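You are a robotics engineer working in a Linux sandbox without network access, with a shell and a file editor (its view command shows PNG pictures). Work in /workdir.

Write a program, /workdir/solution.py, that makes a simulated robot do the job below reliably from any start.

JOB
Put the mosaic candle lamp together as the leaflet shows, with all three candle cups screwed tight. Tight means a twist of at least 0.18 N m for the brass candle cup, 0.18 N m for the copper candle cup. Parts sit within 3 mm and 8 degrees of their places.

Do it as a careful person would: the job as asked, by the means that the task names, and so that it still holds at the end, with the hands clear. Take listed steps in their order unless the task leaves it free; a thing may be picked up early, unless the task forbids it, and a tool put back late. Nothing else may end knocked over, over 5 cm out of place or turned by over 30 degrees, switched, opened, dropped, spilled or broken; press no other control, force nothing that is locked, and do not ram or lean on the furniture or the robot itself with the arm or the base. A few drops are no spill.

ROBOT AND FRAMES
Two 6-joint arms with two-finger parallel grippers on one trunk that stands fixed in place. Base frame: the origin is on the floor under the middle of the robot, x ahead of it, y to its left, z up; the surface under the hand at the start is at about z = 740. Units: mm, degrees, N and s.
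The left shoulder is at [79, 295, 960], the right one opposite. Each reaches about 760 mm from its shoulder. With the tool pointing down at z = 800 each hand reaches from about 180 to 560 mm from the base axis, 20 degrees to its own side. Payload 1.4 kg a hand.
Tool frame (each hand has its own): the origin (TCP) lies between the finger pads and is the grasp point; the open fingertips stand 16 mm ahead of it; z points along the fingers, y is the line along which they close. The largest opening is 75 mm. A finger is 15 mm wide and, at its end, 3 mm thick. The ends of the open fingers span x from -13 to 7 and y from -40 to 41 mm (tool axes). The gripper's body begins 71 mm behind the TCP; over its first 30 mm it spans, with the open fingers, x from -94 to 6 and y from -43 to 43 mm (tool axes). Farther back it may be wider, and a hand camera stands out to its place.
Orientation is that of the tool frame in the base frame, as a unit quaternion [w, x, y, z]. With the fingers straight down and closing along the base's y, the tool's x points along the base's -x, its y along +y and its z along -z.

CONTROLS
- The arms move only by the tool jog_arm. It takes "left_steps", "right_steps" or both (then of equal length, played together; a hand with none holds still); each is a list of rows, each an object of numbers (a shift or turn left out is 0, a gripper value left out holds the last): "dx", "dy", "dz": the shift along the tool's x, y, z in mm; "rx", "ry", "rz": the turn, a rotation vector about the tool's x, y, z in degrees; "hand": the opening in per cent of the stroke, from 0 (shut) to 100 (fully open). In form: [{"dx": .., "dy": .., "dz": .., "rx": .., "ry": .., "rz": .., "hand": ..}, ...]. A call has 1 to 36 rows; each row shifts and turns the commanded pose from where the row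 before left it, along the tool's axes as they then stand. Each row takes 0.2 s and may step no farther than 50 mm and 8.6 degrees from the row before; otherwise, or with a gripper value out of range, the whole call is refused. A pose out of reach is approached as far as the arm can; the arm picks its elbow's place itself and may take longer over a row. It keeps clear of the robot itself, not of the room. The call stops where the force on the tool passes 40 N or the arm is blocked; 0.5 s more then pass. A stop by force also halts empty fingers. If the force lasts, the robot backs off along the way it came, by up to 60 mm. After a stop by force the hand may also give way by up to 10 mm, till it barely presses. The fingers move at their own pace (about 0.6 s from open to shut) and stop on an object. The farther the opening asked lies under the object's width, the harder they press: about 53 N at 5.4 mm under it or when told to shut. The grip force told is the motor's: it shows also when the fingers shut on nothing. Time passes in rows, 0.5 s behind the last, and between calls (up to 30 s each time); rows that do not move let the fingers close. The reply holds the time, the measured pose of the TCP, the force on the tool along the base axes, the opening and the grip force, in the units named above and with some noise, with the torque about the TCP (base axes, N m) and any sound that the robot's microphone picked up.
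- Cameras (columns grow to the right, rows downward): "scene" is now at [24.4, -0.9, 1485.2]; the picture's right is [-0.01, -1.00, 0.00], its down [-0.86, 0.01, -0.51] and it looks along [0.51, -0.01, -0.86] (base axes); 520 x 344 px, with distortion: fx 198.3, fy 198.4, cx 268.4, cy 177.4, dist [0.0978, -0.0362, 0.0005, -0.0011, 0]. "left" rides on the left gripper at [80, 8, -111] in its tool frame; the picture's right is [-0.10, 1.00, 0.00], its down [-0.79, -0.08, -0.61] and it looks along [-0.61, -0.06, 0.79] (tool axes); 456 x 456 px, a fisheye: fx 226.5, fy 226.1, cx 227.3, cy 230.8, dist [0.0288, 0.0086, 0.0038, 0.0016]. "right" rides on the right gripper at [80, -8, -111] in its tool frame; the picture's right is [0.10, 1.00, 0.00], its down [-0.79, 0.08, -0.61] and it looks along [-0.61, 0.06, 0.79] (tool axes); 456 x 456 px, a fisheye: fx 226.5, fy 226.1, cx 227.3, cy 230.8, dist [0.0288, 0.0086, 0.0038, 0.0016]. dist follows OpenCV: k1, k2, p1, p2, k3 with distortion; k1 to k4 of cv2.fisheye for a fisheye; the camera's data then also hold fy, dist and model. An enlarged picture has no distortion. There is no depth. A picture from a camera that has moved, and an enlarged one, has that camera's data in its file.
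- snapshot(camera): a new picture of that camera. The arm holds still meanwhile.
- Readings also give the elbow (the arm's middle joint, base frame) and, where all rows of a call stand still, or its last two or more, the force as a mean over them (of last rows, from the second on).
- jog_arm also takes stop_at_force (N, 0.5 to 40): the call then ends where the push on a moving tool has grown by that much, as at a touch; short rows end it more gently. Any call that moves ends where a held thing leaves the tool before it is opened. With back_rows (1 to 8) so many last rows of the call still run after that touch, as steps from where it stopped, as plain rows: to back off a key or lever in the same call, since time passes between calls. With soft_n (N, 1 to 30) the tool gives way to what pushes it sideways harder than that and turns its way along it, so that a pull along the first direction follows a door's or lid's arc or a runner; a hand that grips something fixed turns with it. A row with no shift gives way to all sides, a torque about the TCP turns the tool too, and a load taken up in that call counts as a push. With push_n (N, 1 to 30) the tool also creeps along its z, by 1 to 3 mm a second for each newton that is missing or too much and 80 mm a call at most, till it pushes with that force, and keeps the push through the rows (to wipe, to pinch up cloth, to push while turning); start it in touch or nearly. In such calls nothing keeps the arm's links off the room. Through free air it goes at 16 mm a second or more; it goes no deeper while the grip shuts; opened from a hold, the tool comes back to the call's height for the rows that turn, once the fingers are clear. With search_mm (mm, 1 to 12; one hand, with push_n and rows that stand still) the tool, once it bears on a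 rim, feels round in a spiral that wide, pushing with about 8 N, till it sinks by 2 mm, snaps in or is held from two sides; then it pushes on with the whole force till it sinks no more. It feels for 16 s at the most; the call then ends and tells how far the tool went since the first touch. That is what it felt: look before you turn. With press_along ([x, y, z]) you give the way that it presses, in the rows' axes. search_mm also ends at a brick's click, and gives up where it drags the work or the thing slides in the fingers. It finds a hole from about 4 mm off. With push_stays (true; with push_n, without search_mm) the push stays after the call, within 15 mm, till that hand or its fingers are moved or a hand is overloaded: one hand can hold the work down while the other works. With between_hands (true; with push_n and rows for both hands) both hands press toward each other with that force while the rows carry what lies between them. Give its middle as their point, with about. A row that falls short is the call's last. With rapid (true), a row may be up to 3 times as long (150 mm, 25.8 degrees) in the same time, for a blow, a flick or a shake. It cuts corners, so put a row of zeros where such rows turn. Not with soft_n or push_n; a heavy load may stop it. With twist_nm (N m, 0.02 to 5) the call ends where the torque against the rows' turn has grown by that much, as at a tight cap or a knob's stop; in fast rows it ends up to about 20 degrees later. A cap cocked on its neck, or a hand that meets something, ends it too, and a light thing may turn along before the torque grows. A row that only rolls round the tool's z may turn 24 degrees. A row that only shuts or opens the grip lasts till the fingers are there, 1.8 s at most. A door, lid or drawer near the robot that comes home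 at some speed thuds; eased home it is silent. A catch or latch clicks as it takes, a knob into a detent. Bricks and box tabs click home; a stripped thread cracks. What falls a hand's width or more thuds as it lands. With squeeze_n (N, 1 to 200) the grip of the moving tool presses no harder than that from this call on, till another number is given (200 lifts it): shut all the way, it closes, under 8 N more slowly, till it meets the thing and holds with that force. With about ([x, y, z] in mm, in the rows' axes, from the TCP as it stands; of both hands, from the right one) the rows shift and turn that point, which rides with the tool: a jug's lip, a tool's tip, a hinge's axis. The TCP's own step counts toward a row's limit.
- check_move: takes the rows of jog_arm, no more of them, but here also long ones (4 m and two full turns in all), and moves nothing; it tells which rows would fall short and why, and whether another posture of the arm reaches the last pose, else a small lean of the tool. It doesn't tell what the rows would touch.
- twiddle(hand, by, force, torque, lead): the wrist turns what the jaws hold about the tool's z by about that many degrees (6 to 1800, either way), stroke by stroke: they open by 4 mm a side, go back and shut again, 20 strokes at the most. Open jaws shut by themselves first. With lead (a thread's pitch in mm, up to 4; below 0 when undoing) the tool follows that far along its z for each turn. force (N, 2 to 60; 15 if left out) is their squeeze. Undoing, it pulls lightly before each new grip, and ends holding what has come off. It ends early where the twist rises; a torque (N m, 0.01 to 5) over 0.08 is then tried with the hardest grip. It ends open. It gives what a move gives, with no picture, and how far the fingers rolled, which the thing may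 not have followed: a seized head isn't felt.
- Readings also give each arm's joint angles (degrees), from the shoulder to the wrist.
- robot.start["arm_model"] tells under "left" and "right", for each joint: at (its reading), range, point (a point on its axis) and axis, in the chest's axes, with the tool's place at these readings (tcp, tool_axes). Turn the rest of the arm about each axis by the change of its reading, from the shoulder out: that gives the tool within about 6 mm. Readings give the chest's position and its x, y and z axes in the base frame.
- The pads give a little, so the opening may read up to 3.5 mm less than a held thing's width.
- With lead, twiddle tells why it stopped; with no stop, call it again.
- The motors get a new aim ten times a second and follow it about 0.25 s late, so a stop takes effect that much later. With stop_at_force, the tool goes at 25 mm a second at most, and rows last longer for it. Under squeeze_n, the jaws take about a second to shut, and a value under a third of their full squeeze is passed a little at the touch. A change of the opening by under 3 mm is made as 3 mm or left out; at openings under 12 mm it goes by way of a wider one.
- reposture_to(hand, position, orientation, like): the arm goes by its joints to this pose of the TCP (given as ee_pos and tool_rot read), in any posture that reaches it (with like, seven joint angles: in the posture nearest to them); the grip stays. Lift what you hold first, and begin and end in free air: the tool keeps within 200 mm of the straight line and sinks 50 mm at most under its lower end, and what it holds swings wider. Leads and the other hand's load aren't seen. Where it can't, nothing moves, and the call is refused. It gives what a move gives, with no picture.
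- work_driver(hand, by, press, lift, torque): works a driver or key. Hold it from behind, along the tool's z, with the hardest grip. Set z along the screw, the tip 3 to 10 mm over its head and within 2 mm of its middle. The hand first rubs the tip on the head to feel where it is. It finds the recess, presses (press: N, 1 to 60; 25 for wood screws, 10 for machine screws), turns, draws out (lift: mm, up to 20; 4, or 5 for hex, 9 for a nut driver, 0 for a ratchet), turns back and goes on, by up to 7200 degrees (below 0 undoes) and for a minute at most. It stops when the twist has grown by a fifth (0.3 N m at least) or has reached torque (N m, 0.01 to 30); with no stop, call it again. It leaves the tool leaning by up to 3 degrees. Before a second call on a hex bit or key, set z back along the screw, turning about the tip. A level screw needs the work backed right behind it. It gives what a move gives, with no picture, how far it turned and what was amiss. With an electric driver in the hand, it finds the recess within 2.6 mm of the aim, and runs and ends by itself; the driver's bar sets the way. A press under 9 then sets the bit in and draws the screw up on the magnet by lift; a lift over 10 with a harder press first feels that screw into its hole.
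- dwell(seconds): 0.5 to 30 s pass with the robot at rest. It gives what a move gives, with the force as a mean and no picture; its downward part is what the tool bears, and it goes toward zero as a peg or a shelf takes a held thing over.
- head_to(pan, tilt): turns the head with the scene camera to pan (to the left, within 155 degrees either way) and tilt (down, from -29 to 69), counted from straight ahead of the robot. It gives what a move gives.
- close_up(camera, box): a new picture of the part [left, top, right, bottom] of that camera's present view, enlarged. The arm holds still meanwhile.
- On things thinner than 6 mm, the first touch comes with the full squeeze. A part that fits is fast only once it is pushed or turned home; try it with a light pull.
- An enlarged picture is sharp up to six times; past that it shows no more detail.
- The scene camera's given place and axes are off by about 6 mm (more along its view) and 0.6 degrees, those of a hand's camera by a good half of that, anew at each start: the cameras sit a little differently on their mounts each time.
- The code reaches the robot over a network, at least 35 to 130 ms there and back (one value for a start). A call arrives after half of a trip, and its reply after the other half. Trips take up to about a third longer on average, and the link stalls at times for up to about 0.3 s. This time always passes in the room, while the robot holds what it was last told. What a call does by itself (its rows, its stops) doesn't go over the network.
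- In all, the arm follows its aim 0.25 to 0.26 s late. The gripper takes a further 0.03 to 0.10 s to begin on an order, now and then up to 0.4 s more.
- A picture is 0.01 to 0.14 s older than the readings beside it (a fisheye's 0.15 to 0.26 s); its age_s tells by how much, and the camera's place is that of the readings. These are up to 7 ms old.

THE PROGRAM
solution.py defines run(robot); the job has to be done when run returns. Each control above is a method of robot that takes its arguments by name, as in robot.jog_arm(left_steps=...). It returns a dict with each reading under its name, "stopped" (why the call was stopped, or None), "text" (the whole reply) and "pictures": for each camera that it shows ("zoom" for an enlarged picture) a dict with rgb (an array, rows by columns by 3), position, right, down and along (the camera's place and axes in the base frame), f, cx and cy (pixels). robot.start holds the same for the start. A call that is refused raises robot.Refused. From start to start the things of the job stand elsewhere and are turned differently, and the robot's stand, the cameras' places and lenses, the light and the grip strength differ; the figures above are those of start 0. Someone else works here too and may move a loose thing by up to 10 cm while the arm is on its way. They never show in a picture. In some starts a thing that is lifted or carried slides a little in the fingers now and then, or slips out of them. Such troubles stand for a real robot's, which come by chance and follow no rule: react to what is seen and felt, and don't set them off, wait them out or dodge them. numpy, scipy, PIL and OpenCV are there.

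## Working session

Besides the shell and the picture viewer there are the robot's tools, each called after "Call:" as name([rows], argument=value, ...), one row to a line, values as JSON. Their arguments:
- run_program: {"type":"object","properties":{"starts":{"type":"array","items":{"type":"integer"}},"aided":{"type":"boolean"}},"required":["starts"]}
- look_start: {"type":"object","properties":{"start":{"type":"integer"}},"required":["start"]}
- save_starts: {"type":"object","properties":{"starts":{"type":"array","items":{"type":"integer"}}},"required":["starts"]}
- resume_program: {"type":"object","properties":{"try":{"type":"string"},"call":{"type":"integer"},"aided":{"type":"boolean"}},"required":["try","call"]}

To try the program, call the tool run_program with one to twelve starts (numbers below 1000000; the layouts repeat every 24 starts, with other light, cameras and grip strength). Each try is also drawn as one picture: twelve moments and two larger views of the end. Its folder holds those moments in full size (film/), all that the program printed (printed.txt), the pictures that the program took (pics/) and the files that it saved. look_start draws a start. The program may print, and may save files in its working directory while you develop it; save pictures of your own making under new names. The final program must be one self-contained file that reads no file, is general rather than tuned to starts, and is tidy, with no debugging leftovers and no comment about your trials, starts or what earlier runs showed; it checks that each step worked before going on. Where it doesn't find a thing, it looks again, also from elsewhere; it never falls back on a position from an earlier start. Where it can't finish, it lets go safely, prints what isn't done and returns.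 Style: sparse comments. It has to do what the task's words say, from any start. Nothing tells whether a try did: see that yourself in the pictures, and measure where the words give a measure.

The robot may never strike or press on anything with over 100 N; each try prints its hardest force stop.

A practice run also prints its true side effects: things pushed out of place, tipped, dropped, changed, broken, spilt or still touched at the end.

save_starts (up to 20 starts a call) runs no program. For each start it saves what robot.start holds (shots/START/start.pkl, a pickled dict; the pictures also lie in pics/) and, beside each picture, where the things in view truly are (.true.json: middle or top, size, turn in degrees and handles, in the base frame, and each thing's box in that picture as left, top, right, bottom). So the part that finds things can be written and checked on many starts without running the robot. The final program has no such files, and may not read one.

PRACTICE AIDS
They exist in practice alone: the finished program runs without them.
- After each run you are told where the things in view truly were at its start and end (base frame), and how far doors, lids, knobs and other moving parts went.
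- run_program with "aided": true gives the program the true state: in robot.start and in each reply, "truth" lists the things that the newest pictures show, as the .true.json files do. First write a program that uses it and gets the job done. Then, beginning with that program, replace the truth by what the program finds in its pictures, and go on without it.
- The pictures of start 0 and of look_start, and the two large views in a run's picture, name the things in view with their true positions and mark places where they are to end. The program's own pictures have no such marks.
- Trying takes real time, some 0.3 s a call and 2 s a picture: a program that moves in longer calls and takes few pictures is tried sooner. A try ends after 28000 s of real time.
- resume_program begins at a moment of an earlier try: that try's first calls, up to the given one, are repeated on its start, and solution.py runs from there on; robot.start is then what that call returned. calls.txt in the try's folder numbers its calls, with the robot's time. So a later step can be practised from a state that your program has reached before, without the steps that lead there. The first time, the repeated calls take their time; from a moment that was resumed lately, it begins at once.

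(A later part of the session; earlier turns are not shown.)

Call:
run_program(starts=[1019,1020,1021,1022,1023,1024,1025,1026,1027,1028,1029,1030], aided=false)

```text
start 1019: the program ran to its end; ended at 1862 s after 1330 calls; force stops 0; side effects: none; picture: runs/038_start1019/film.png
truly, at the start (base frame, mm): lamp foot middle [683.0, 82.0, 826.0], turned 162.0 degrees; brass bell middle [282.0, 163.0, 753.0], turned -60.0 degrees; painted ball middle [445.0, 365.0, 762.0], turned -90.0 degrees; arm bar middle [642.0, 320.0, 752.0], turned -98.0 degrees; brass column middle [367.0, 559.0, 762.0], turned -134.0 degrees; drip pan middle [535.0, 472.0, 746.0], turned -68.0 degrees; short candle middle [390.0, 220.0, 761.0], turned 17.0 degrees; blue mosaic shade middle [320.0, 28.0, 780.0], turned 93.0 degrees; drip pan middle [550.0, 365.0, 746.0], turned 35.0 degrees; short candle middle [570.0, -329.0, 761.0], turned -83.0 degrees; blue mosaic shade middle [431.0, 56.0, 780.0], turned 155.0 degrees; drip pan middle [478.0, 265.0, 746.0], turned 11.0 degrees; short candle middle [374.0, -208.0, 761.0], turned -105.0 degrees; red mosaic shade middle [599.0, -240.0, 780.0], turned -122.0 degrees; brass candle cup middle [508.0, -103.0, 754.0], turned 0.0 degrees; brass candle cup middle [508.0, -175.0, 754.0], turned -93.0 degrees
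truly, at the end (base frame, mm): lamp foot middle [294.0, 1.0, 826.0], turned 117.0 degrees; brass bell middle [294.0, 0.0, 785.0], turned 6.0 degrees; painted ball middle [293.0, 1.0, 820.0], turned 57.0 degrees; arm bar middle [294.0, 1.0, 854.0], turned -64.0 degrees; brass column middle [294.0, 2.0, 876.0], turned 155.0 degrees; drip pan middle [252.0, 86.0, 860.0], turned -92.0 degrees; short candle middle [251.0, 87.0, 895.0], turned 131.0 degrees; blue mosaic shade middle [252.0, 85.0, 898.0], turned 139.0 degrees; drip pan middle [294.0, 2.0, 905.0], turned -48.0 degrees; short candle middle [336.0, -84.0, 895.0], turned -36.0 degrees; blue mosaic shade middle [336.0, -84.0, 898.0], turned -28.0 degrees; drip pan middle [336.0, -83.0, 860.0], turned 9.0 degrees; short candle middle [294.0, 1.0, 940.0], turned -138.0 degrees; red mosaic shade middle [295.0, 2.0, 943.0], turned -84.0 degrees; brass candle cup middle [336.0, -84.0, 875.0], turned 61.0 degrees; copper candle cup middle [294.0, 1.0, 920.0], turned -140.0 degrees

start 1020: the program ran to its end; ended at 1932 s after 1327 calls; force stops 0; side effects: none; picture: runs/038_start1020/film.png
truly, at the start (base frame, mm): lamp foot middle [468.0, -16.0, 826.0], turned -172.0 degrees; brass bell middle [313.0, -78.0, 753.0], turned 78.0 degrees; painted ball middle [465.0, 241.0, 762.0], turned 11.0 degrees; arm bar middle [657.0, 146.0, 752.0], turned -93.0 degrees; brass column middle [604.0, 39.0, 762.0], turned 170.0 degrees; drip pan middle [478.0, 153.0, 746.0], turned 142.0 degrees; short candle middle [422.0, -235.0, 761.0], turned 27.0 degrees; blue mosaic shade middle [564.0, -469.0, 780.0], turned 95.0 degrees; drip pan middle [337.0, 185.0, 746.0], turned 119.0 degrees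; short candle middle [627.0, -117.0, 761.0], turned 40.0 degrees; blue mosaic shade middle [718.0, -166.0, 780.0], turned 100.0 degrees; drip pan middle [440.0, 393.0, 746.0], turned -97.0 degrees; short candle middle [296.0, -231.0, 761.0], turned 1.0 degrees; red mosaic shade middle [713.0, -326.0, 780.0], turned 91.0 degrees; brass candle cup middle [570.0, -195.0, 754.0], turned 16.0 degrees; brass candle cup middle [488.0, -154.0, 754.0], turned 175.0 degrees
truly, at the end (base frame, mm): lamp foot middle [289.0, -6.0, 826.0], turned -157.0 degrees; brass bell middle [290.0, -6.0, 785.0], turned 30.0 degrees; painted ball middle [289.0, -7.0, 820.0], turned 172.0 degrees; arm bar middle [289.0, -7.0, 854.0], turned -66.0 degrees; brass column middle [289.0, -6.0, 876.0], turned -146.0 degrees; drip pan middle [327.0, -94.0, 860.0], turned 78.0 degrees; short candle middle [328.0, -93.0, 895.0], turned 100.0 degrees; blue mosaic shade middle [328.0, -93.0, 898.0], turned 168.0 degrees; drip pan middle [289.0, -7.0, 905.0], turned 146.0 degrees; short candle middle [251.0, 80.0, 895.0], turned 104.0 degrees; blue mosaic shade middle [252.0, 81.0, 898.0], turned 134.0 degrees; drip pan middle [252.0, 80.0, 860.0], turned -133.0 degrees; short candle middle [289.0, -6.0, 940.0], turned 115.0 degrees; red mosaic shade middle [289.0, -6.0, 943.0], turned 170.0 degrees; brass candle cup middle [251.0, 80.0, 875.0], turned -38.0 degrees

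start 1021: the program ran to its end; ended at 2122 s after 1490 calls; force stops 0; side effects: none; picture: runs/038_start1021/film.png
truly, at the start (base frame, mm): lamp foot middle [348.0, 58.0, 826.0], turned 21.0 degrees; brass bell middle [637.0, 71.0, 753.0], turned -96.0 degrees; painted ball middle [481.0, 258.0, 762.0], turned -154.0 degrees; arm bar middle [577.0, 235.0, 752.0], turned -91.0 degrees; brass column middle [382.0, 188.0, 762.0], turned 35.0 degrees; drip pan middle [558.0, 465.0, 746.0], turned -15.0 degrees; short candle middle [527.0, -183.0, 761.0], turned 17.0 degrees; blue mosaic shade middle [746.0, 110.0, 780.0], turned -9.0 degrees; drip pan middle [346.0, 336.0, 746.0], turned -77.0 degrees; blue mosaic shade middle [626.0, -123.0, 780.0], turned 131.0 degrees; drip pan middle [550.0, -24.0, 746.0], turned -63.0 degrees; short candle middle [628.0, -2.0, 761.0], turned -47.0 degrees; red mosaic shade middle [392.0, -373.0, 780.0], turned -126.0 degrees; brass candle cup middle [514.0, -278.0, 754.0], turned -140.0 degrees; brass candle cup middle [289.0, -102.0, 754.0], turned -100.0 degrees; copper candle cup middle [387.0, -111.0, 754.0], turned 152.0 degrees
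truly, at the end (base frame, mm): lamp foot middle [272.0, 29.0, 826.0], turned -25.0 degrees; brass bell middle [272.0, 29.0, 785.0], turned -101.0 degrees; painted ball middle [271.0, 29.0, 820.0], turned 167.0 degrees; arm bar middle [272.0, 28.0, 854.0], turned 64.0 degrees; brass column middle [272.0, 29.0, 876.0], turned 28.0 degrees; drip pan middle [314.0, 113.0, 860.0], turned -69.0 degrees; short candle middle [272.0, 29.0, 940.0], turned 122.0 degrees; blue mosaic shade middle [314.0, 112.0, 898.0], turned -71.0 degrees; drip pan middle [272.0, 29.0, 905.0], turned -94.0 degrees; short candle middle [230.0, -56.0, 895.0], turned -132.0 degrees; blue mosaic shade middle [231.0, -57.0, 898.0], turned 106.0 degrees; drip pan middle [230.0, -56.0, 860.0], turned -40.0 degrees; short candle middle [314.0, 114.0, 895.0], turned -42.0 degrees; red mosaic shade middle [273.0, 30.0, 943.0], turned 19.0 degrees; brass candle cup middle [314.0, 113.0, 875.0], turned 80.0 degrees

start 1022: the program ran to its end; ended at 1875 s after 1349 calls; force stops 0; side effects: none; picture: runs/038_start1022/film.png
truly, at the start (base frame, mm): lamp foot middle [477.0, -85.0, 826.0], turned -77.0 degrees; brass bell middle [299.0, 82.0, 753.0], turned -116.0 degrees; painted ball middle [554.0, 325.0, 762.0], turned -111.0 degrees; arm bar middle [638.0, 89.0, 752.0], turned -102.0 degrees; brass column middle [445.0, 57.0, 762.0], turned -75.0 degrees; drip pan middle [423.0, 328.0, 746.0], turned -110.0 degrees; short candle middle [718.0, -264.0, 761.0], turned -104.0 degrees; blue mosaic shade middle [434.0, -474.0, 780.0], turned -16.0 degrees; drip pan middle [291.0, 217.0, 746.0], turned -100.0 degrees; short candle middle [413.0, -310.0, 761.0],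 turned -37.0 degrees; blue mosaic shade middle [641.0, -170.0, 780.0], turned -161.0 degrees; drip pan middle [504.0, 166.0, 746.0], turned 70.0 degrees; short candle middle [467.0, -199.0, 761.0], turned -55.0 degrees; red mosaic shade middle [648.0, -314.0, 780.0], turned -61.0 degrees; brass candle cup middle [534.0, 68.0, 754.0], turned 119.0 degrees; brass candle cup middle [344.0, -385.0, 754.0], turned 146.0 degrees
truly, at the end (base frame, mm): lamp foot middle [288.0, -58.0, 826.0], turned -61.0 degrees; brass bell middle [288.0, -58.0, 785.0], turned -129.0 degrees; painted ball middle [287.0, -58.0, 820.0], turned 37.0 degrees; arm bar middle [288.0, -58.0, 854.0], turned -61.0 degrees; brass column middle [288.0, -58.0, 876.0], turned -124.0 degrees; drip pan middle [243.0, 25.0, 860.0], turned 68.0 degrees; short candle middle [288.0, -58.0, 940.0], turned 14.0 degrees; blue mosaic shade middle [335.0, -141.0, 898.0], turned -27.0 degrees; drip pan middle [288.0, -58.0, 905.0], turned -82.0 degrees; short candle middle [334.0, -142.0, 895.0], turned 52.0 degrees; blue mosaic shade middle [244.0, 26.0, 898.0], turned -141.0 degrees; drip pan middle [334.0, -142.0, 860.0], turned 99.0 degrees; short candle middle [243.0, 26.0, 895.0], turned -68.0 degrees; red mosaic shade middle [289.0, -58.0, 943.0], turned -58.0 degrees; brass candle cup middle [243.0, 25.0, 875.0], turned 87.0 degrees

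start 1023: the program ran to its end; ended at 2107 s after 1382 calls; force stops 0; side effects: none; picture: runs/038_start1023/film.png
truly, at the start (base frame, mm): lamp foot middle [550.0, -70.0, 826.0], turned -90.0 degrees; brass bell middle [452.0, 87.0, 753.0], turned 113.0 degrees; painted ball middle [416.0, 181.0, 762.0], turned -80.0 degrees; arm bar middle [531.0, 184.0, 752.0], turned -93.0 degrees; brass column middle [529.0, -175.0, 762.0], turned 98.0 degrees; drip pan middle [314.0, 260.0, 746.0], turned 3.0 degrees; short candle middle [460.0, -435.0, 761.0], turned -9.0 degrees; blue mosaic shade middle [627.0, -251.0, 780.0], turned -179.0 degrees; drip pan middle [694.0, -70.0, 746.0], turned -52.0 degrees; short candle middle [387.0, -17.0, 761.0], turned -144.0 degrees; blue mosaic shade middle [708.0, -164.0, 780.0], turned 11.0 degrees; drip pan middle [574.0, 374.0, 746.0], turned -157.0 degrees; short candle middle [431.0, -122.0, 761.0], turned 138.0 degrees; red mosaic shade middle [621.0, -444.0, 780.0], turned -139.0 degrees; brass candle cup middle [375.0, -193.0, 754.0], turned -173.0 degrees; brass candle cup middle [558.0, -291.0, 754.0], turned 42.0 degrees
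truly, at the end (base frame, mm): lamp foot middle [289.0, 59.0, 826.0], turned -60.0 degrees; brass bell middle [288.0, 58.0, 785.0], turned -16.0 degrees; painted ball middle [289.0, 58.0, 820.0], turned 87.0 degrees; arm bar middle [289.0, 59.0, 854.0], turned 121.0 degrees; brass column middle [289.0, 59.0, 876.0], turned 173.0 degrees; drip pan middle [289.0, 60.0, 905.0], turned 27.0 degrees; short candle middle [338.0, -22.0, 895.0], turned 23.0 degrees; blue mosaic shade middle [339.0, -21.0, 898.0], turned -117.0 degrees; drip pan middle [339.0, -22.0, 860.0], turned -100.0 degrees; short candle middle [240.0, 140.0, 895.0], turned -123.0 degrees; blue mosaic shade middle [241.0, 141.0, 898.0], turned 22.0 degrees; drip pan middle [241.0, 140.0, 860.0], turned 132.0 degrees; short candle middle [289.0, 59.0, 940.0], turned 90.0 degrees; red mosaic shade middle [290.0, 60.0, 943.0], turned -60.0 degrees

start 1024: the program ran to its end; ended at 1939 s after 1346 calls; force stops 0; side effects: none; picture: runs/038_start1024/film.png
truly, at the start (base frame, mm): lamp foot middle [366.0, -59.0, 826.0], turned -74.0 degrees; brass bell middle [508.0, 230.0, 753.0], turned 59.0 degrees; painted ball middle [410.0, 190.0, 762.0], turned -134.0 degrees; arm bar middle [633.0, 307.0, 752.0], turned -98.0 degrees; brass column middle [615.0, 99.0, 762.0], turned 62.0 degrees; drip pan middle [388.0, 296.0, 746.0], turned -156.0 degrees; short candle middle [638.0, -132.0, 761.0], turned -172.0 degrees; blue mosaic shade middle [491.0, -444.0, 780.0], turned -112.0 degrees; drip pan middle [435.0, 103.0, 746.0], turned 170.0 degrees; short candle middle [472.0, -179.0, 761.0], turned 41.0 degrees; blue mosaic shade middle [667.0, -291.0, 780.0],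 turned -164.0 degrees; drip pan middle [531.0, 354.0, 746.0], turned -99.0 degrees; short candle middle [288.0, -207.0, 761.0], turned -8.0 degrees; red mosaic shade middle [439.0, -264.0, 780.0], turned 93.0 degrees; brass candle cup middle [724.0, -99.0, 754.0], turned 76.0 degrees; brass candle cup middle [556.0, -317.0, 754.0], turned 107.0 degrees
truly, at the end (base frame, mm): lamp foot middle [287.0, 4.0, 826.0], turned -90.0 degrees; brass bell middle [287.0, 5.0, 785.0], turned 28.0 degrees; painted ball middle [287.0, 5.0, 820.0], turned -153.0 degrees; arm bar middle [287.0, 4.0, 854.0], turned -90.0 degrees; brass column middle [287.0, 4.0, 876.0], turned -22.0 degrees; drip pan middle [287.0, 4.0, 905.0], turned -165.0 degrees; short candle middle [287.0, 99.0, 895.0], turned 147.0 degrees; blue mosaic shade middle [288.0, -91.0, 898.0], turned -82.0 degrees; drip pan middle [287.0, -90.0, 860.0], turned -106.0 degrees; short candle middle [287.0, 4.0, 940.0], turned 68.0 degrees; blue mosaic shade middle [287.0, 101.0, 898.0], turned -145.0 degrees; drip pan middle [287.0, 99.0, 860.0], turned -134.0 degrees; short candle middle [288.0, -91.0, 895.0], turned -167.0 degrees; red mosaic shade middle [287.0, 5.0, 943.0], turned 77.0 degrees; brass candle cup middle [287.0, 99.0, 875.0], turned -77.0 degrees; copper candle cup middle [287.0, 4.0, 920.0], turned -120.0 degrees

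start 1025: the program ran to its end; ended at 746 s after 519 calls; force stops 0; side effects: none; picture: runs/038_start1025/film.png
truly, at the start (base frame, mm): lamp foot middle [500.0, -74.0, 826.0], turned -93.0 degrees; brass bell middle [375.0, 22.0, 753.0], turned -63.0 degrees; painted ball middle [500.0, 92.0, 762.0], turned -41.0 degrees; arm bar middle [633.0, 172.0, 752.0], turned -100.0 degrees; brass column middle [610.0, -38.0, 762.0], turned -20.0 degrees; drip pan middle [245.0, 184.0, 746.0], turned -18.0 degrees; short candle middle [512.0, -530.0, 761.0], turned -173.0 degrees; blue mosaic shade middle [724.0, -63.0, 780.0], turned -125.0 degrees; drip pan middle [395.0, 188.0, 746.0], turned 33.0 degrees; short candle middle [447.0, -239.0, 761.0], turned -25.0 degrees; blue mosaic shade middle [568.0, -278.0, 780.0], turned -10.0 degrees; drip pan middle [545.0, 353.0, 746.0], turned -14.0 degrees; short candle middle [609.0, -178.0, 761.0], turned 159.0 degrees; red mosaic shade middle [517.0, -418.0, 780.0], turned -62.0 degrees; brass candle cup middle [330.0, -201.0, 754.0], turned -20.0 degrees; brass candle cup middle [360.0, -134.0, 754.0], turned -150.0 degrees
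truly, at the end (base frame, mm): lamp foot middle [329.0, 25.0, 826.0], turned -68.0 degrees; brass bell middle [329.0, 25.0, 785.0], turned 150.0 degrees; painted ball middle [329.0, 24.0, 820.0], turned 162.0 degrees; arm bar middle [329.0, 25.0, 854.0], turned -68.0 degrees; brass column middle [406.0, 76.0, 753.0], turned 31.0 degrees; drip pan middle [245.0, 184.0, 746.0], turned -18.0 degrees; short candle middle [512.0, -530.0, 761.0], turned -173.0 degrees; blue mosaic shade middle [724.0, -63.0, 780.0], turned -125.0 degrees; drip pan middle [395.0, 188.0, 746.0], turned 33.0 degrees; short candle middle [447.0, -239.0, 761.0], turned -25.0 degrees; blue mosaic shade middle [568.0, -278.0, 780.0], turned -10.0 degrees; drip pan middle [545.0, 353.0, 746.0], turned -14.0 degrees; short candle middle [609.0, -178.0, 761.0], turned 159.0 degrees; red mosaic shade middle [517.0, -418.0, 780.0], turned -62.0 degrees; brass candle cup middle [330.0, -201.0, 754.0], turned -20.0 degrees; brass candle cup middle [360.0, -134.0, 754.0], turned -150.0 degrees

start 1026: the program ran to its end; ended at 1892 s after 1236 calls; force stops 0; side effects: none; picture: runs/038_start1026/film.png
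truly, at the start (base frame, mm): lamp foot middle [382.0, -8.0, 826.0], turned -101.0 degrees; brass bell middle [529.0, -83.0, 753.0], turned -80.0 degrees; painted ball middle [405.0, 461.0, 762.0], turned -101.0 degrees; arm bar middle [542.0, 297.0, 752.0], turned -109.0 degrees; brass column middle [547.0, 55.0, 762.0], turned -174.0 degrees; drip pan middle [274.0, 342.0, 746.0], turned -91.0 degrees; short candle middle [416.0, 107.0, 761.0], turned -147.0 degrees; blue mosaic shade middle [616.0, -90.0, 780.0], turned -58.0 degrees; drip pan middle [326.0, 225.0, 746.0], turned 169.0 degrees; short candle middle [485.0, 130.0, 761.0], turned 17.0 degrees; blue mosaic shade middle [464.0, -419.0, 780.0], turned 26.0 degrees; drip pan middle [678.0, 100.0, 746.0], turned -174.0 degrees; short candle middle [518.0, -229.0, 761.0], turned -88.0 degrees; red mosaic shade middle [700.0, -194.0, 780.0], turned 55.0 degrees; brass candle cup middle [264.0, -279.0, 754.0], turned -136.0 degrees; brass candle cup middle [393.0, -193.0, 754.0], turned 135.0 degrees
truly, at the end (base frame, mm): lamp foot middle [284.0, -1.0, 826.0], turned -87.0 degrees; brass bell middle [285.0, -1.0, 785.0], turned 99.0 degrees; painted ball middle [284.0, -2.0, 820.0], turned 29.0 degrees; arm bar middle [284.0, -1.0, 854.0], turned -87.0 degrees; brass column middle [284.0, -1.0, 876.0], turned 167.0 degrees; drip pan middle [278.0, 93.0, 860.0], turned 151.0 degrees; short candle middle [285.0, -1.0, 940.0], turned -175.0 degrees; blue mosaic shade middle [278.0, 95.0, 898.0], turned 54.0 degrees; drip pan middle [285.0, -1.0, 905.0], turned -134.0 degrees; short candle middle [278.0, 93.0, 895.0], turned -61.0 degrees; blue mosaic shade middle [290.0, -95.0, 898.0], turned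 9.0 degrees; drip pan middle [289.0, -96.0, 860.0], turned -90.0 degrees; short candle middle [289.0, -96.0, 895.0], turned -56.0 degrees; red mosaic shade middle [284.0, 0.0, 943.0], turned 108.0 degrees; brass candle cup middle [289.0, -96.0, 875.0], turned 71.0 degrees; brass candle cup middle [278.0, 93.0, 875.0], turned -38.0 degrees

start 1027: the program ran to its end; ended at 2170 s after 1466 calls; force stops 0; side effects: none; picture: runs/038_start1027/film.png
truly, at the start (base frame, mm): lamp foot middle [660.0, -174.0, 826.0], turned 3.0 degrees; brass bell middle [552.0, 353.0, 753.0], turned 41.0 degrees; painted ball middle [480.0, 219.0, 762.0], turned -69.0 degrees; arm bar middle [660.0, 199.0, 752.0], turned -84.0 degrees; brass column middle [402.0, 25.0, 762.0], turned 3.0 degrees; drip pan middle [440.0, 114.0, 746.0], turned 167.0 degrees; short candle middle [380.0, -48.0, 761.0], turned 65.0 degrees; blue mosaic shade middle [310.0, -19.0, 780.0], turned -165.0 degrees; drip pan middle [544.0, 15.0, 746.0], turned -108.0 degrees; short candle middle [423.0, -44.0, 761.0], turned -39.0 degrees; blue mosaic shade middle [520.0, -102.0, 780.0], turned -66.0 degrees; drip pan middle [392.0, 316.0, 746.0], turned 61.0 degrees; short candle middle [611.0, -323.0, 761.0], turned -93.0 degrees; red mosaic shade middle [445.0, -312.0, 780.0], turned -162.0 degrees; brass candle cup middle [405.0, -238.0, 754.0], turned 160.0 degrees; brass candle cup middle [539.0, -319.0, 754.0], turned -158.0 degrees
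truly, at the end (base frame, mm): lamp foot middle [332.0, -67.0, 826.0], turned 28.0 degrees; brass bell middle [332.0, -68.0, 785.0], turned -10.0 degrees; painted ball middle [331.0, -67.0, 820.0], turned -100.0 degrees; arm bar middle [332.0, -67.0, 854.0], turned 120.0 degrees; brass column middle [332.0, -67.0, 876.0], turned -24.0 degrees; drip pan middle [332.0, -67.0, 905.0], turned 77.0 degrees; short candle middle [379.0, -149.0, 895.0], turned 15.0 degrees; blue mosaic shade middle [380.0, -149.0, 898.0], turned 55.0 degrees; drip pan middle [379.0, -149.0, 860.0], turned -88.0 degrees; short candle middle [285.0, 16.0, 895.0], turned -20.0 degrees; blue mosaic shade middle [287.0, 17.0, 898.0], turned 44.0 degrees; drip pan middle [285.0, 16.0, 860.0], turned -49.0 degrees; short candle middle [332.0, -67.0, 940.0], turned -55.0 degrees; red mosaic shade middle [333.0, -67.0, 943.0], turned -73.0 degrees; brass candle cup middle [379.0, -150.0, 875.0], turned 142.0 degrees; copper candle cup middle [332.0, -67.0, 920.0], turned 125.0 degrees

start 1028: the program ran to its end; ended at 2002 s after 1442 calls; force stops 0; side effects: none; picture: runs/038_start1028/film.png
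truly, at the start (base frame, mm): lamp foot middle [733.0, -63.0, 826.0], turned -25.0 degrees; brass bell middle [507.0, 45.0, 753.0], turned 39.0 degrees; painted ball middle [415.0, 74.0, 762.0], turned 93.0 degrees; arm bar middle [471.0, 244.0, 752.0], turned 106.0 degrees; brass column middle [565.0, 332.0, 762.0], turned -87.0 degrees; drip pan middle [233.0, 188.0, 746.0], turned -59.0 degrees; short candle middle [325.0, -17.0, 761.0], turned 22.0 degrees; blue mosaic shade middle [538.0, -112.0, 780.0], turned 2.0 degrees; drip pan middle [397.0, 444.0, 746.0], turned 63.0 degrees; short candle middle [368.0, -252.0, 761.0], turned 118.0 degrees; blue mosaic shade middle [467.0, -226.0, 780.0], turned 65.0 degrees; drip pan middle [563.0, 457.0, 746.0], turned 60.0 degrees; short candle middle [605.0, 2.0, 761.0], turned 71.0 degrees; red mosaic shade middle [308.0, -179.0, 780.0], turned 130.0 degrees; brass candle cup middle [597.0, -217.0, 754.0], turned 50.0 degrees; brass candle cup middle [370.0, 17.0, 754.0], turned -3.0 degrees
truly, at the end (base frame, mm): lamp foot middle [293.0, -65.0, 826.0], turned -10.0 degrees; brass bell middle [292.0, -65.0, 785.0], turned 9.0 degrees; painted ball middle [293.0, -64.0, 820.0], turned 88.0 degrees; arm bar middle [293.0, -65.0, 854.0], turned 79.0 degrees; brass column middle [293.0, -65.0, 876.0], turned 153.0 degrees; drip pan middle [275.0, -158.0, 860.0], turned -88.0 degrees; short candle middle [275.0, -159.0, 895.0], turned 131.0 degrees; blue mosaic shade middle [311.0, 29.0, 898.0], turned 76.0 degrees; drip pan middle [293.0, -65.0, 905.0], turned 13.0 degrees; short candle middle [292.0, -65.0, 940.0], turned 117.0 degrees; blue mosaic shade middle [275.0, -158.0, 898.0], turned 154.0 degrees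; drip pan middle [311.0, 27.0, 860.0], turned 79.0 degrees; short candle middle [311.0, 27.0, 895.0], turned 55.0 degrees; red mosaic shade middle [293.0, -64.0, 943.0], turned 38.0 degrees; brass candle cup middle [275.0, -159.0, 875.0], turned -63.0 degrees

start 1029: the program ran to its end; ended at 1268 s after 951 calls; force stops 0; side effects: none; picture: runs/038_start1029/film.png
truly, at the start (base frame, mm): lamp foot middle [634.0, 32.0, 826.0], turned 122.0 degrees; brass bell middle [436.0, 169.0, 753.0], turned 15.0 degrees; painted ball middle [415.0, 437.0, 762.0], turned 42.0 degrees; arm bar middle [635.0, 283.0, 752.0], turned -99.0 degrees; brass column middle [347.0, 6.0, 762.0], turned -9.0 degrees; drip pan middle [257.0, 240.0, 746.0], turned 145.0 degrees; short candle middle [498.0, 8.0, 761.0], turned -167.0 degrees; blue mosaic shade middle [343.0, -136.0, 780.0], turned 110.0 degrees; drip pan middle [448.0, 291.0, 746.0], turned -168.0 degrees; short candle middle [500.0, 148.0, 761.0], turned 23.0 degrees; blue mosaic shade middle [510.0, -156.0, 780.0], turned -146.0 degrees; drip pan middle [304.0, 347.0, 746.0], turned -55.0 degrees; short candle middle [431.0, 26.0, 761.0], turned -143.0 degrees; red mosaic shade middle [598.0, -290.0, 780.0], turned 168.0 degrees; brass candle cup middle [427.0, -123.0, 754.0], turned -46.0 degrees; brass candle cup middle [378.0, -384.0, 754.0], turned 53.0 degrees
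truly, at the end (base frame, mm): lamp foot middle [292.0, 58.0, 826.0], turned 168.0 degrees; brass bell middle [291.0, 57.0, 785.0], turned -155.0 degrees; painted ball middle [374.0, 439.0, 763.0], turned 107.0 degrees; arm bar middle [635.0, 283.0, 752.0], turned -99.0 degrees; brass column middle [441.0, -300.0, 762.0], turned 130.0 degrees; drip pan middle [257.0, 240.0, 746.0], turned 145.0 degrees; short candle middle [302.0, -318.0, 761.0], turned 84.0 degrees; blue mosaic shade middle [343.0, -136.0, 780.0], turned 110.0 degrees; drip pan middle [448.0, 291.0, 746.0], turned -168.0 degrees; short candle middle [500.0, 148.0, 761.0], turned 23.0 degrees; blue mosaic shade middle [510.0, -156.0, 780.0], turned -146.0 degrees; drip pan middle [304.0, 347.0, 746.0], turned -55.0 degrees; short candle middle [304.0, 280.0, 761.0], turned 177.0 degrees; red mosaic shade middle [598.0, -290.0, 780.0], turned 168.0 degrees; brass candle cup middle [427.0, -123.0, 754.0], turned -46.0 degrees; brass candle cup middle [378.0, -384.0, 754.0], turned 53.0 degrees

start 1030: the program ran to its end; ended at 1858 s after 1328 calls; force stops 0; side effects: none; picture: runs/038_start1030/film.png
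truly, at the start (base frame, mm): lamp foot middle [332.0, 139.0, 826.0], turned -75.0 degrees; brass bell middle [363.0, -115.0, 753.0], turned 0.0 degrees; painted ball middle [438.0, 302.0, 762.0], turned -85.0 degrees; arm bar middle [655.0, 280.0, 752.0], turned -95.0 degrees; brass column middle [577.0, -20.0, 762.0], turned -100.0 degrees; drip pan middle [560.0, 259.0, 746.0], turned 93.0 degrees; short candle middle [506.0, -44.0, 761.0], turned -113.0 degrees; blue mosaic shade middle [479.0, -444.0, 780.0], turned -43.0 degrees; drip pan middle [320.0, 320.0, 746.0], turned 136.0 degrees; short candle middle [504.0, 42.0, 761.0], turned -47.0 degrees; blue mosaic shade middle [659.0, -188.0, 780.0], turned 28.0 degrees; drip pan middle [477.0, 414.0, 746.0], turned -131.0 degrees; short candle middle [365.0, -37.0, 761.0], turned -6.0 degrees; red mosaic shade middle [483.0, -304.0, 780.0], turned -27.0 degrees; brass candle cup middle [463.0, -217.0, 754.0], turned -96.0 degrees; brass candle cup middle [578.0, -224.0, 754.0], turned -145.0 degrees
truly, at the end (base frame, mm): lamp foot middle [269.0, 31.0, 826.0], turned -98.0 degrees; brass bell middle [268.0, 32.0, 785.0], turned 20.0 degrees; painted ball middle [269.0, 32.0, 820.0], turned -134.0 degrees; arm bar middle [269.0, 31.0, 854.0], turned 83.0 degrees; brass column middle [269.0, 32.0, 876.0], turned -53.0 degrees; drip pan middle [257.0, -63.0, 860.0], turned 36.0 degrees; short candle middle [258.0, -63.0, 895.0], turned -78.0 degrees; blue mosaic shade middle [259.0, -62.0, 898.0], turned 1.0 degrees; drip pan middle [269.0, 32.0, 905.0], turned 129.0 degrees; short candle middle [280.0, 125.0, 895.0], turned -24.0 degrees; blue mosaic shade middle [281.0, 125.0, 898.0], turned 51.0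 degrees; drip pan middle [280.0, 125.0, 860.0], turned 5.0 degrees; short candle middle [268.0, 32.0, 940.0], turned 26.0 degrees; red mosaic shade middle [269.0, 32.0, 943.0], turned 86.0 degrees; brass candle cup middle [258.0, -63.0, 875.0], turned -174.0 degrees; copper candle cup middle [269.0, 31.0, 920.0], turned 128.0 degrees
```

```bash
cd /workdir; grep -E "TROUBLE|CRASH|GAVE|DONE|STOP|SURVEY|KEYED" runs/038_start*/notes.txt | grep -v "it sank and" | sed 's/runs.0.._start//;s/.notes.txt//' | cut -c1-150 | head -120
```

```text
1019:SURVEY 11 17 missing []
1019:TROUBLE 123 the copper cup lies the other way round
1019:DONE
1020:SURVEY 11 17 missing []
1020:TROUBLE 444 the brass pan is not where it was
1020:SURVEY 456 17 missing []
1020:DONE
1021:SURVEY 11 17 missing []
1021:TROUBLE 402 the brass pan is not where it was
1021:SURVEY 414 17 missing []
1021:TROUBLE 541 the brass cup lies the other way round
1021:   STOP 779 jog_arm stopped in row 8 (right hand): the held thing left the tool; the commanded pose is now the measured one
1021:TROUBLE 779 the brass cup has slipped
1021:SURVEY 790 17 missing []
1021:TROUBLE 792 the brass cup lies the other way round
1021:DONE
1022:SURVEY 11 17 missing []
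1022:DONE
1023:SURVEY 11 17 missing []
1023:   STOP 307 jog_arm stopped in row 6 (left hand): the held thing left the tool; the commanded pose is now the measured one
1023:TROUBLE 307 the brass bar has slipped
1023:SURVEY 318 17 missing []
1023:TROUBLE 423 the brass pan is not where it was
1023:SURVEY 435 17 missing []
1023:TROUBLE 609 the brass cup lies the other way round
1023:DONE
1024:SURVEY 11 17 missing []
1024:   STOP 778 jog_arm stopped in row 6 (right hand): the held thing left the tool; the commanded pose is now the measured one
1024:TROUBLE 778 the brass cup has slipped
1024:SURVEY 789 17 missing []
1024:DONE
1025:SURVEY 11 17 missing []
1025:TROUBLE 75 the brass bell sits badly in the hand
1025:SURVEY 112 17 missing []
1025:TROUBLE 117 the brass cup lies the other way round
1025:   STOP 508 jog_arm stopped in row 6 (left hand): the held thing left the tool; the commanded pose is now the measured one
1025:TROUBLE 508 the left arm met something
1025:SURVEY 519 17 missing []
1025:TROUBLE 519 no way to move the brass column
1025:TROUBLE 519 no way to move the brass column
1025:TROUBLE 519 no way to move the brass column
1025:TROUBLE 519 no way to move the brass column
1025:TROUBLE 519 no way to move the brass column
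1025:TROUBLE 519 no way to move the brass column
1025:TROUBLE 519 no way to move the brass column
1025:TROUBLE 519 no way to move the brass column
1025:TROUBLE 519 no way to move the brass column
1025:TROUBLE 519 no way to move the brass column
1025:TROUBLE 519 no way to move the brass column
1025:TROUBLE 519 no way to move the brass column
1025:TROUBLE 519 no way to move the brass column
1025:TROUBLE 519 no way to move the brass column
1025:TROUBLE 519 no way to move the brass column
1025:GAVE UP no way to move the brass column
1026:SURVEY 11 17 missing []
1026:DONE
1027:SURVEY 11 17 missing []
1027:TROUBLE 837 the brass cup lies the other way round
1027:DONE
1028:SURVEY 11 17 missing []
1028:SURVEY 64 17 missing []
1028:   STOP 458 jog_arm stopped in row 9 (left hand): the held thing left the tool; the commanded pose is now the measured one
1028:TROUBLE 458 the left arm met something
1028:SURVEY 469 17 missing []
1028:TROUBLE 649 the brass pan is not in its place
1028:   STOP 1277 jog_arm stopped in row 6 (right hand): the held thing left the tool; the commanded pose is now the measured one
1028:TROUBLE 1279 the blue shade has slipped
1028:SURVEY 1290 17 missing []
1028:DONE
1029:SURVEY 11 17 missing []
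1029:TROUBLE 75 something has been moved
1029:SURVEY 86 17 missing []
1029:   STOP 301 jog_arm stopped in row 10 (left hand): the held thing left the tool; the commanded pose is now the measured one
1029:TROUBLE 301 the painted ball has slipped
1029:SURVEY 312 17 missing []
1029:TROUBLE 315 the painted ball is not where it was
1029:SURVEY 326 17 missing []
1029:TROUBLE 343 the painted ball has slipped
1029:SURVEY 380 17 missing []
1029:TROUBLE 383 the painted ball is not where it was
1029:SURVEY 394 17 missing []
1029:TROUBLE 397 the painted ball is not where it was
1029:SURVEY 408 17 missing []
1029:TROUBLE 425 the painted ball has slipped
1029:SURVEY 462 17 missing []
1029:TROUBLE 479 the painted ball has slipped
1029:SURVEY 516 17 missing []
1029:TROUBLE 519 the painted ball is not where it was
1029:SURVEY 530 17 missing []
1029:TROUBLE 547 the painted ball has slipped
1029:SURVEY 584 17 missing []
1029:TROUBLE 602 the painted ball has slipped
1029:SURVEY 639 17 missing []
1029:TROUBLE 654 the painted ball has slipped
1029:SURVEY 691 17 missing []
1029:TROUBLE 707 the painted ball has slipped
1029:SURVEY 744 17 missing []
1029:TROUBLE 760 the painted ball has slipped
1029:SURVEY 797 17 missing []
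1029:TROUBLE 815 the painted ball has slipped
1029:SURVEY 852 17 missing []
1029:TROUBLE 869 the painted ball sits badly in the hand
1029:SURVEY 907 17 missing []
1029:TROUBLE 923 the painted ball sits badly in the hand
1029:GAVE UP the painted ball sits badly in the hand
1030:SURVEY 11 17 missing []
1030:SURVEY 65 17 missing []
1030:TROUBLE 541 the brass cup lies the other way round
1030:   STOP 766 jog_arm stopped in row 5 (right hand): the held thing left the tool; the commanded pose is now the measured one
1030:TROUBLE 766 the brass cup has slipped
1030:SURVEY 777 17 missing []
1030:DONE
```

```bash
cd /workdir; wc -l src/*; cat runs/038_start1025/printed.txt | tail -20; cat runs/038_start1029/printed.txt | tail -20
```

```text
   143 src/10_base.py
   134 src/20_shapes.py
   194 src/30_vision.py
    54 src/40_belief.py
   206 src/50_robot.py
    96 src/60_things.py
   175 src/62_scan.py
   114 src/65_space.py
   359 src/70_plan.py
   214 src/80_bench.py
   168 src/85_hands.py
   357 src/90_job.py
  2214 total
```

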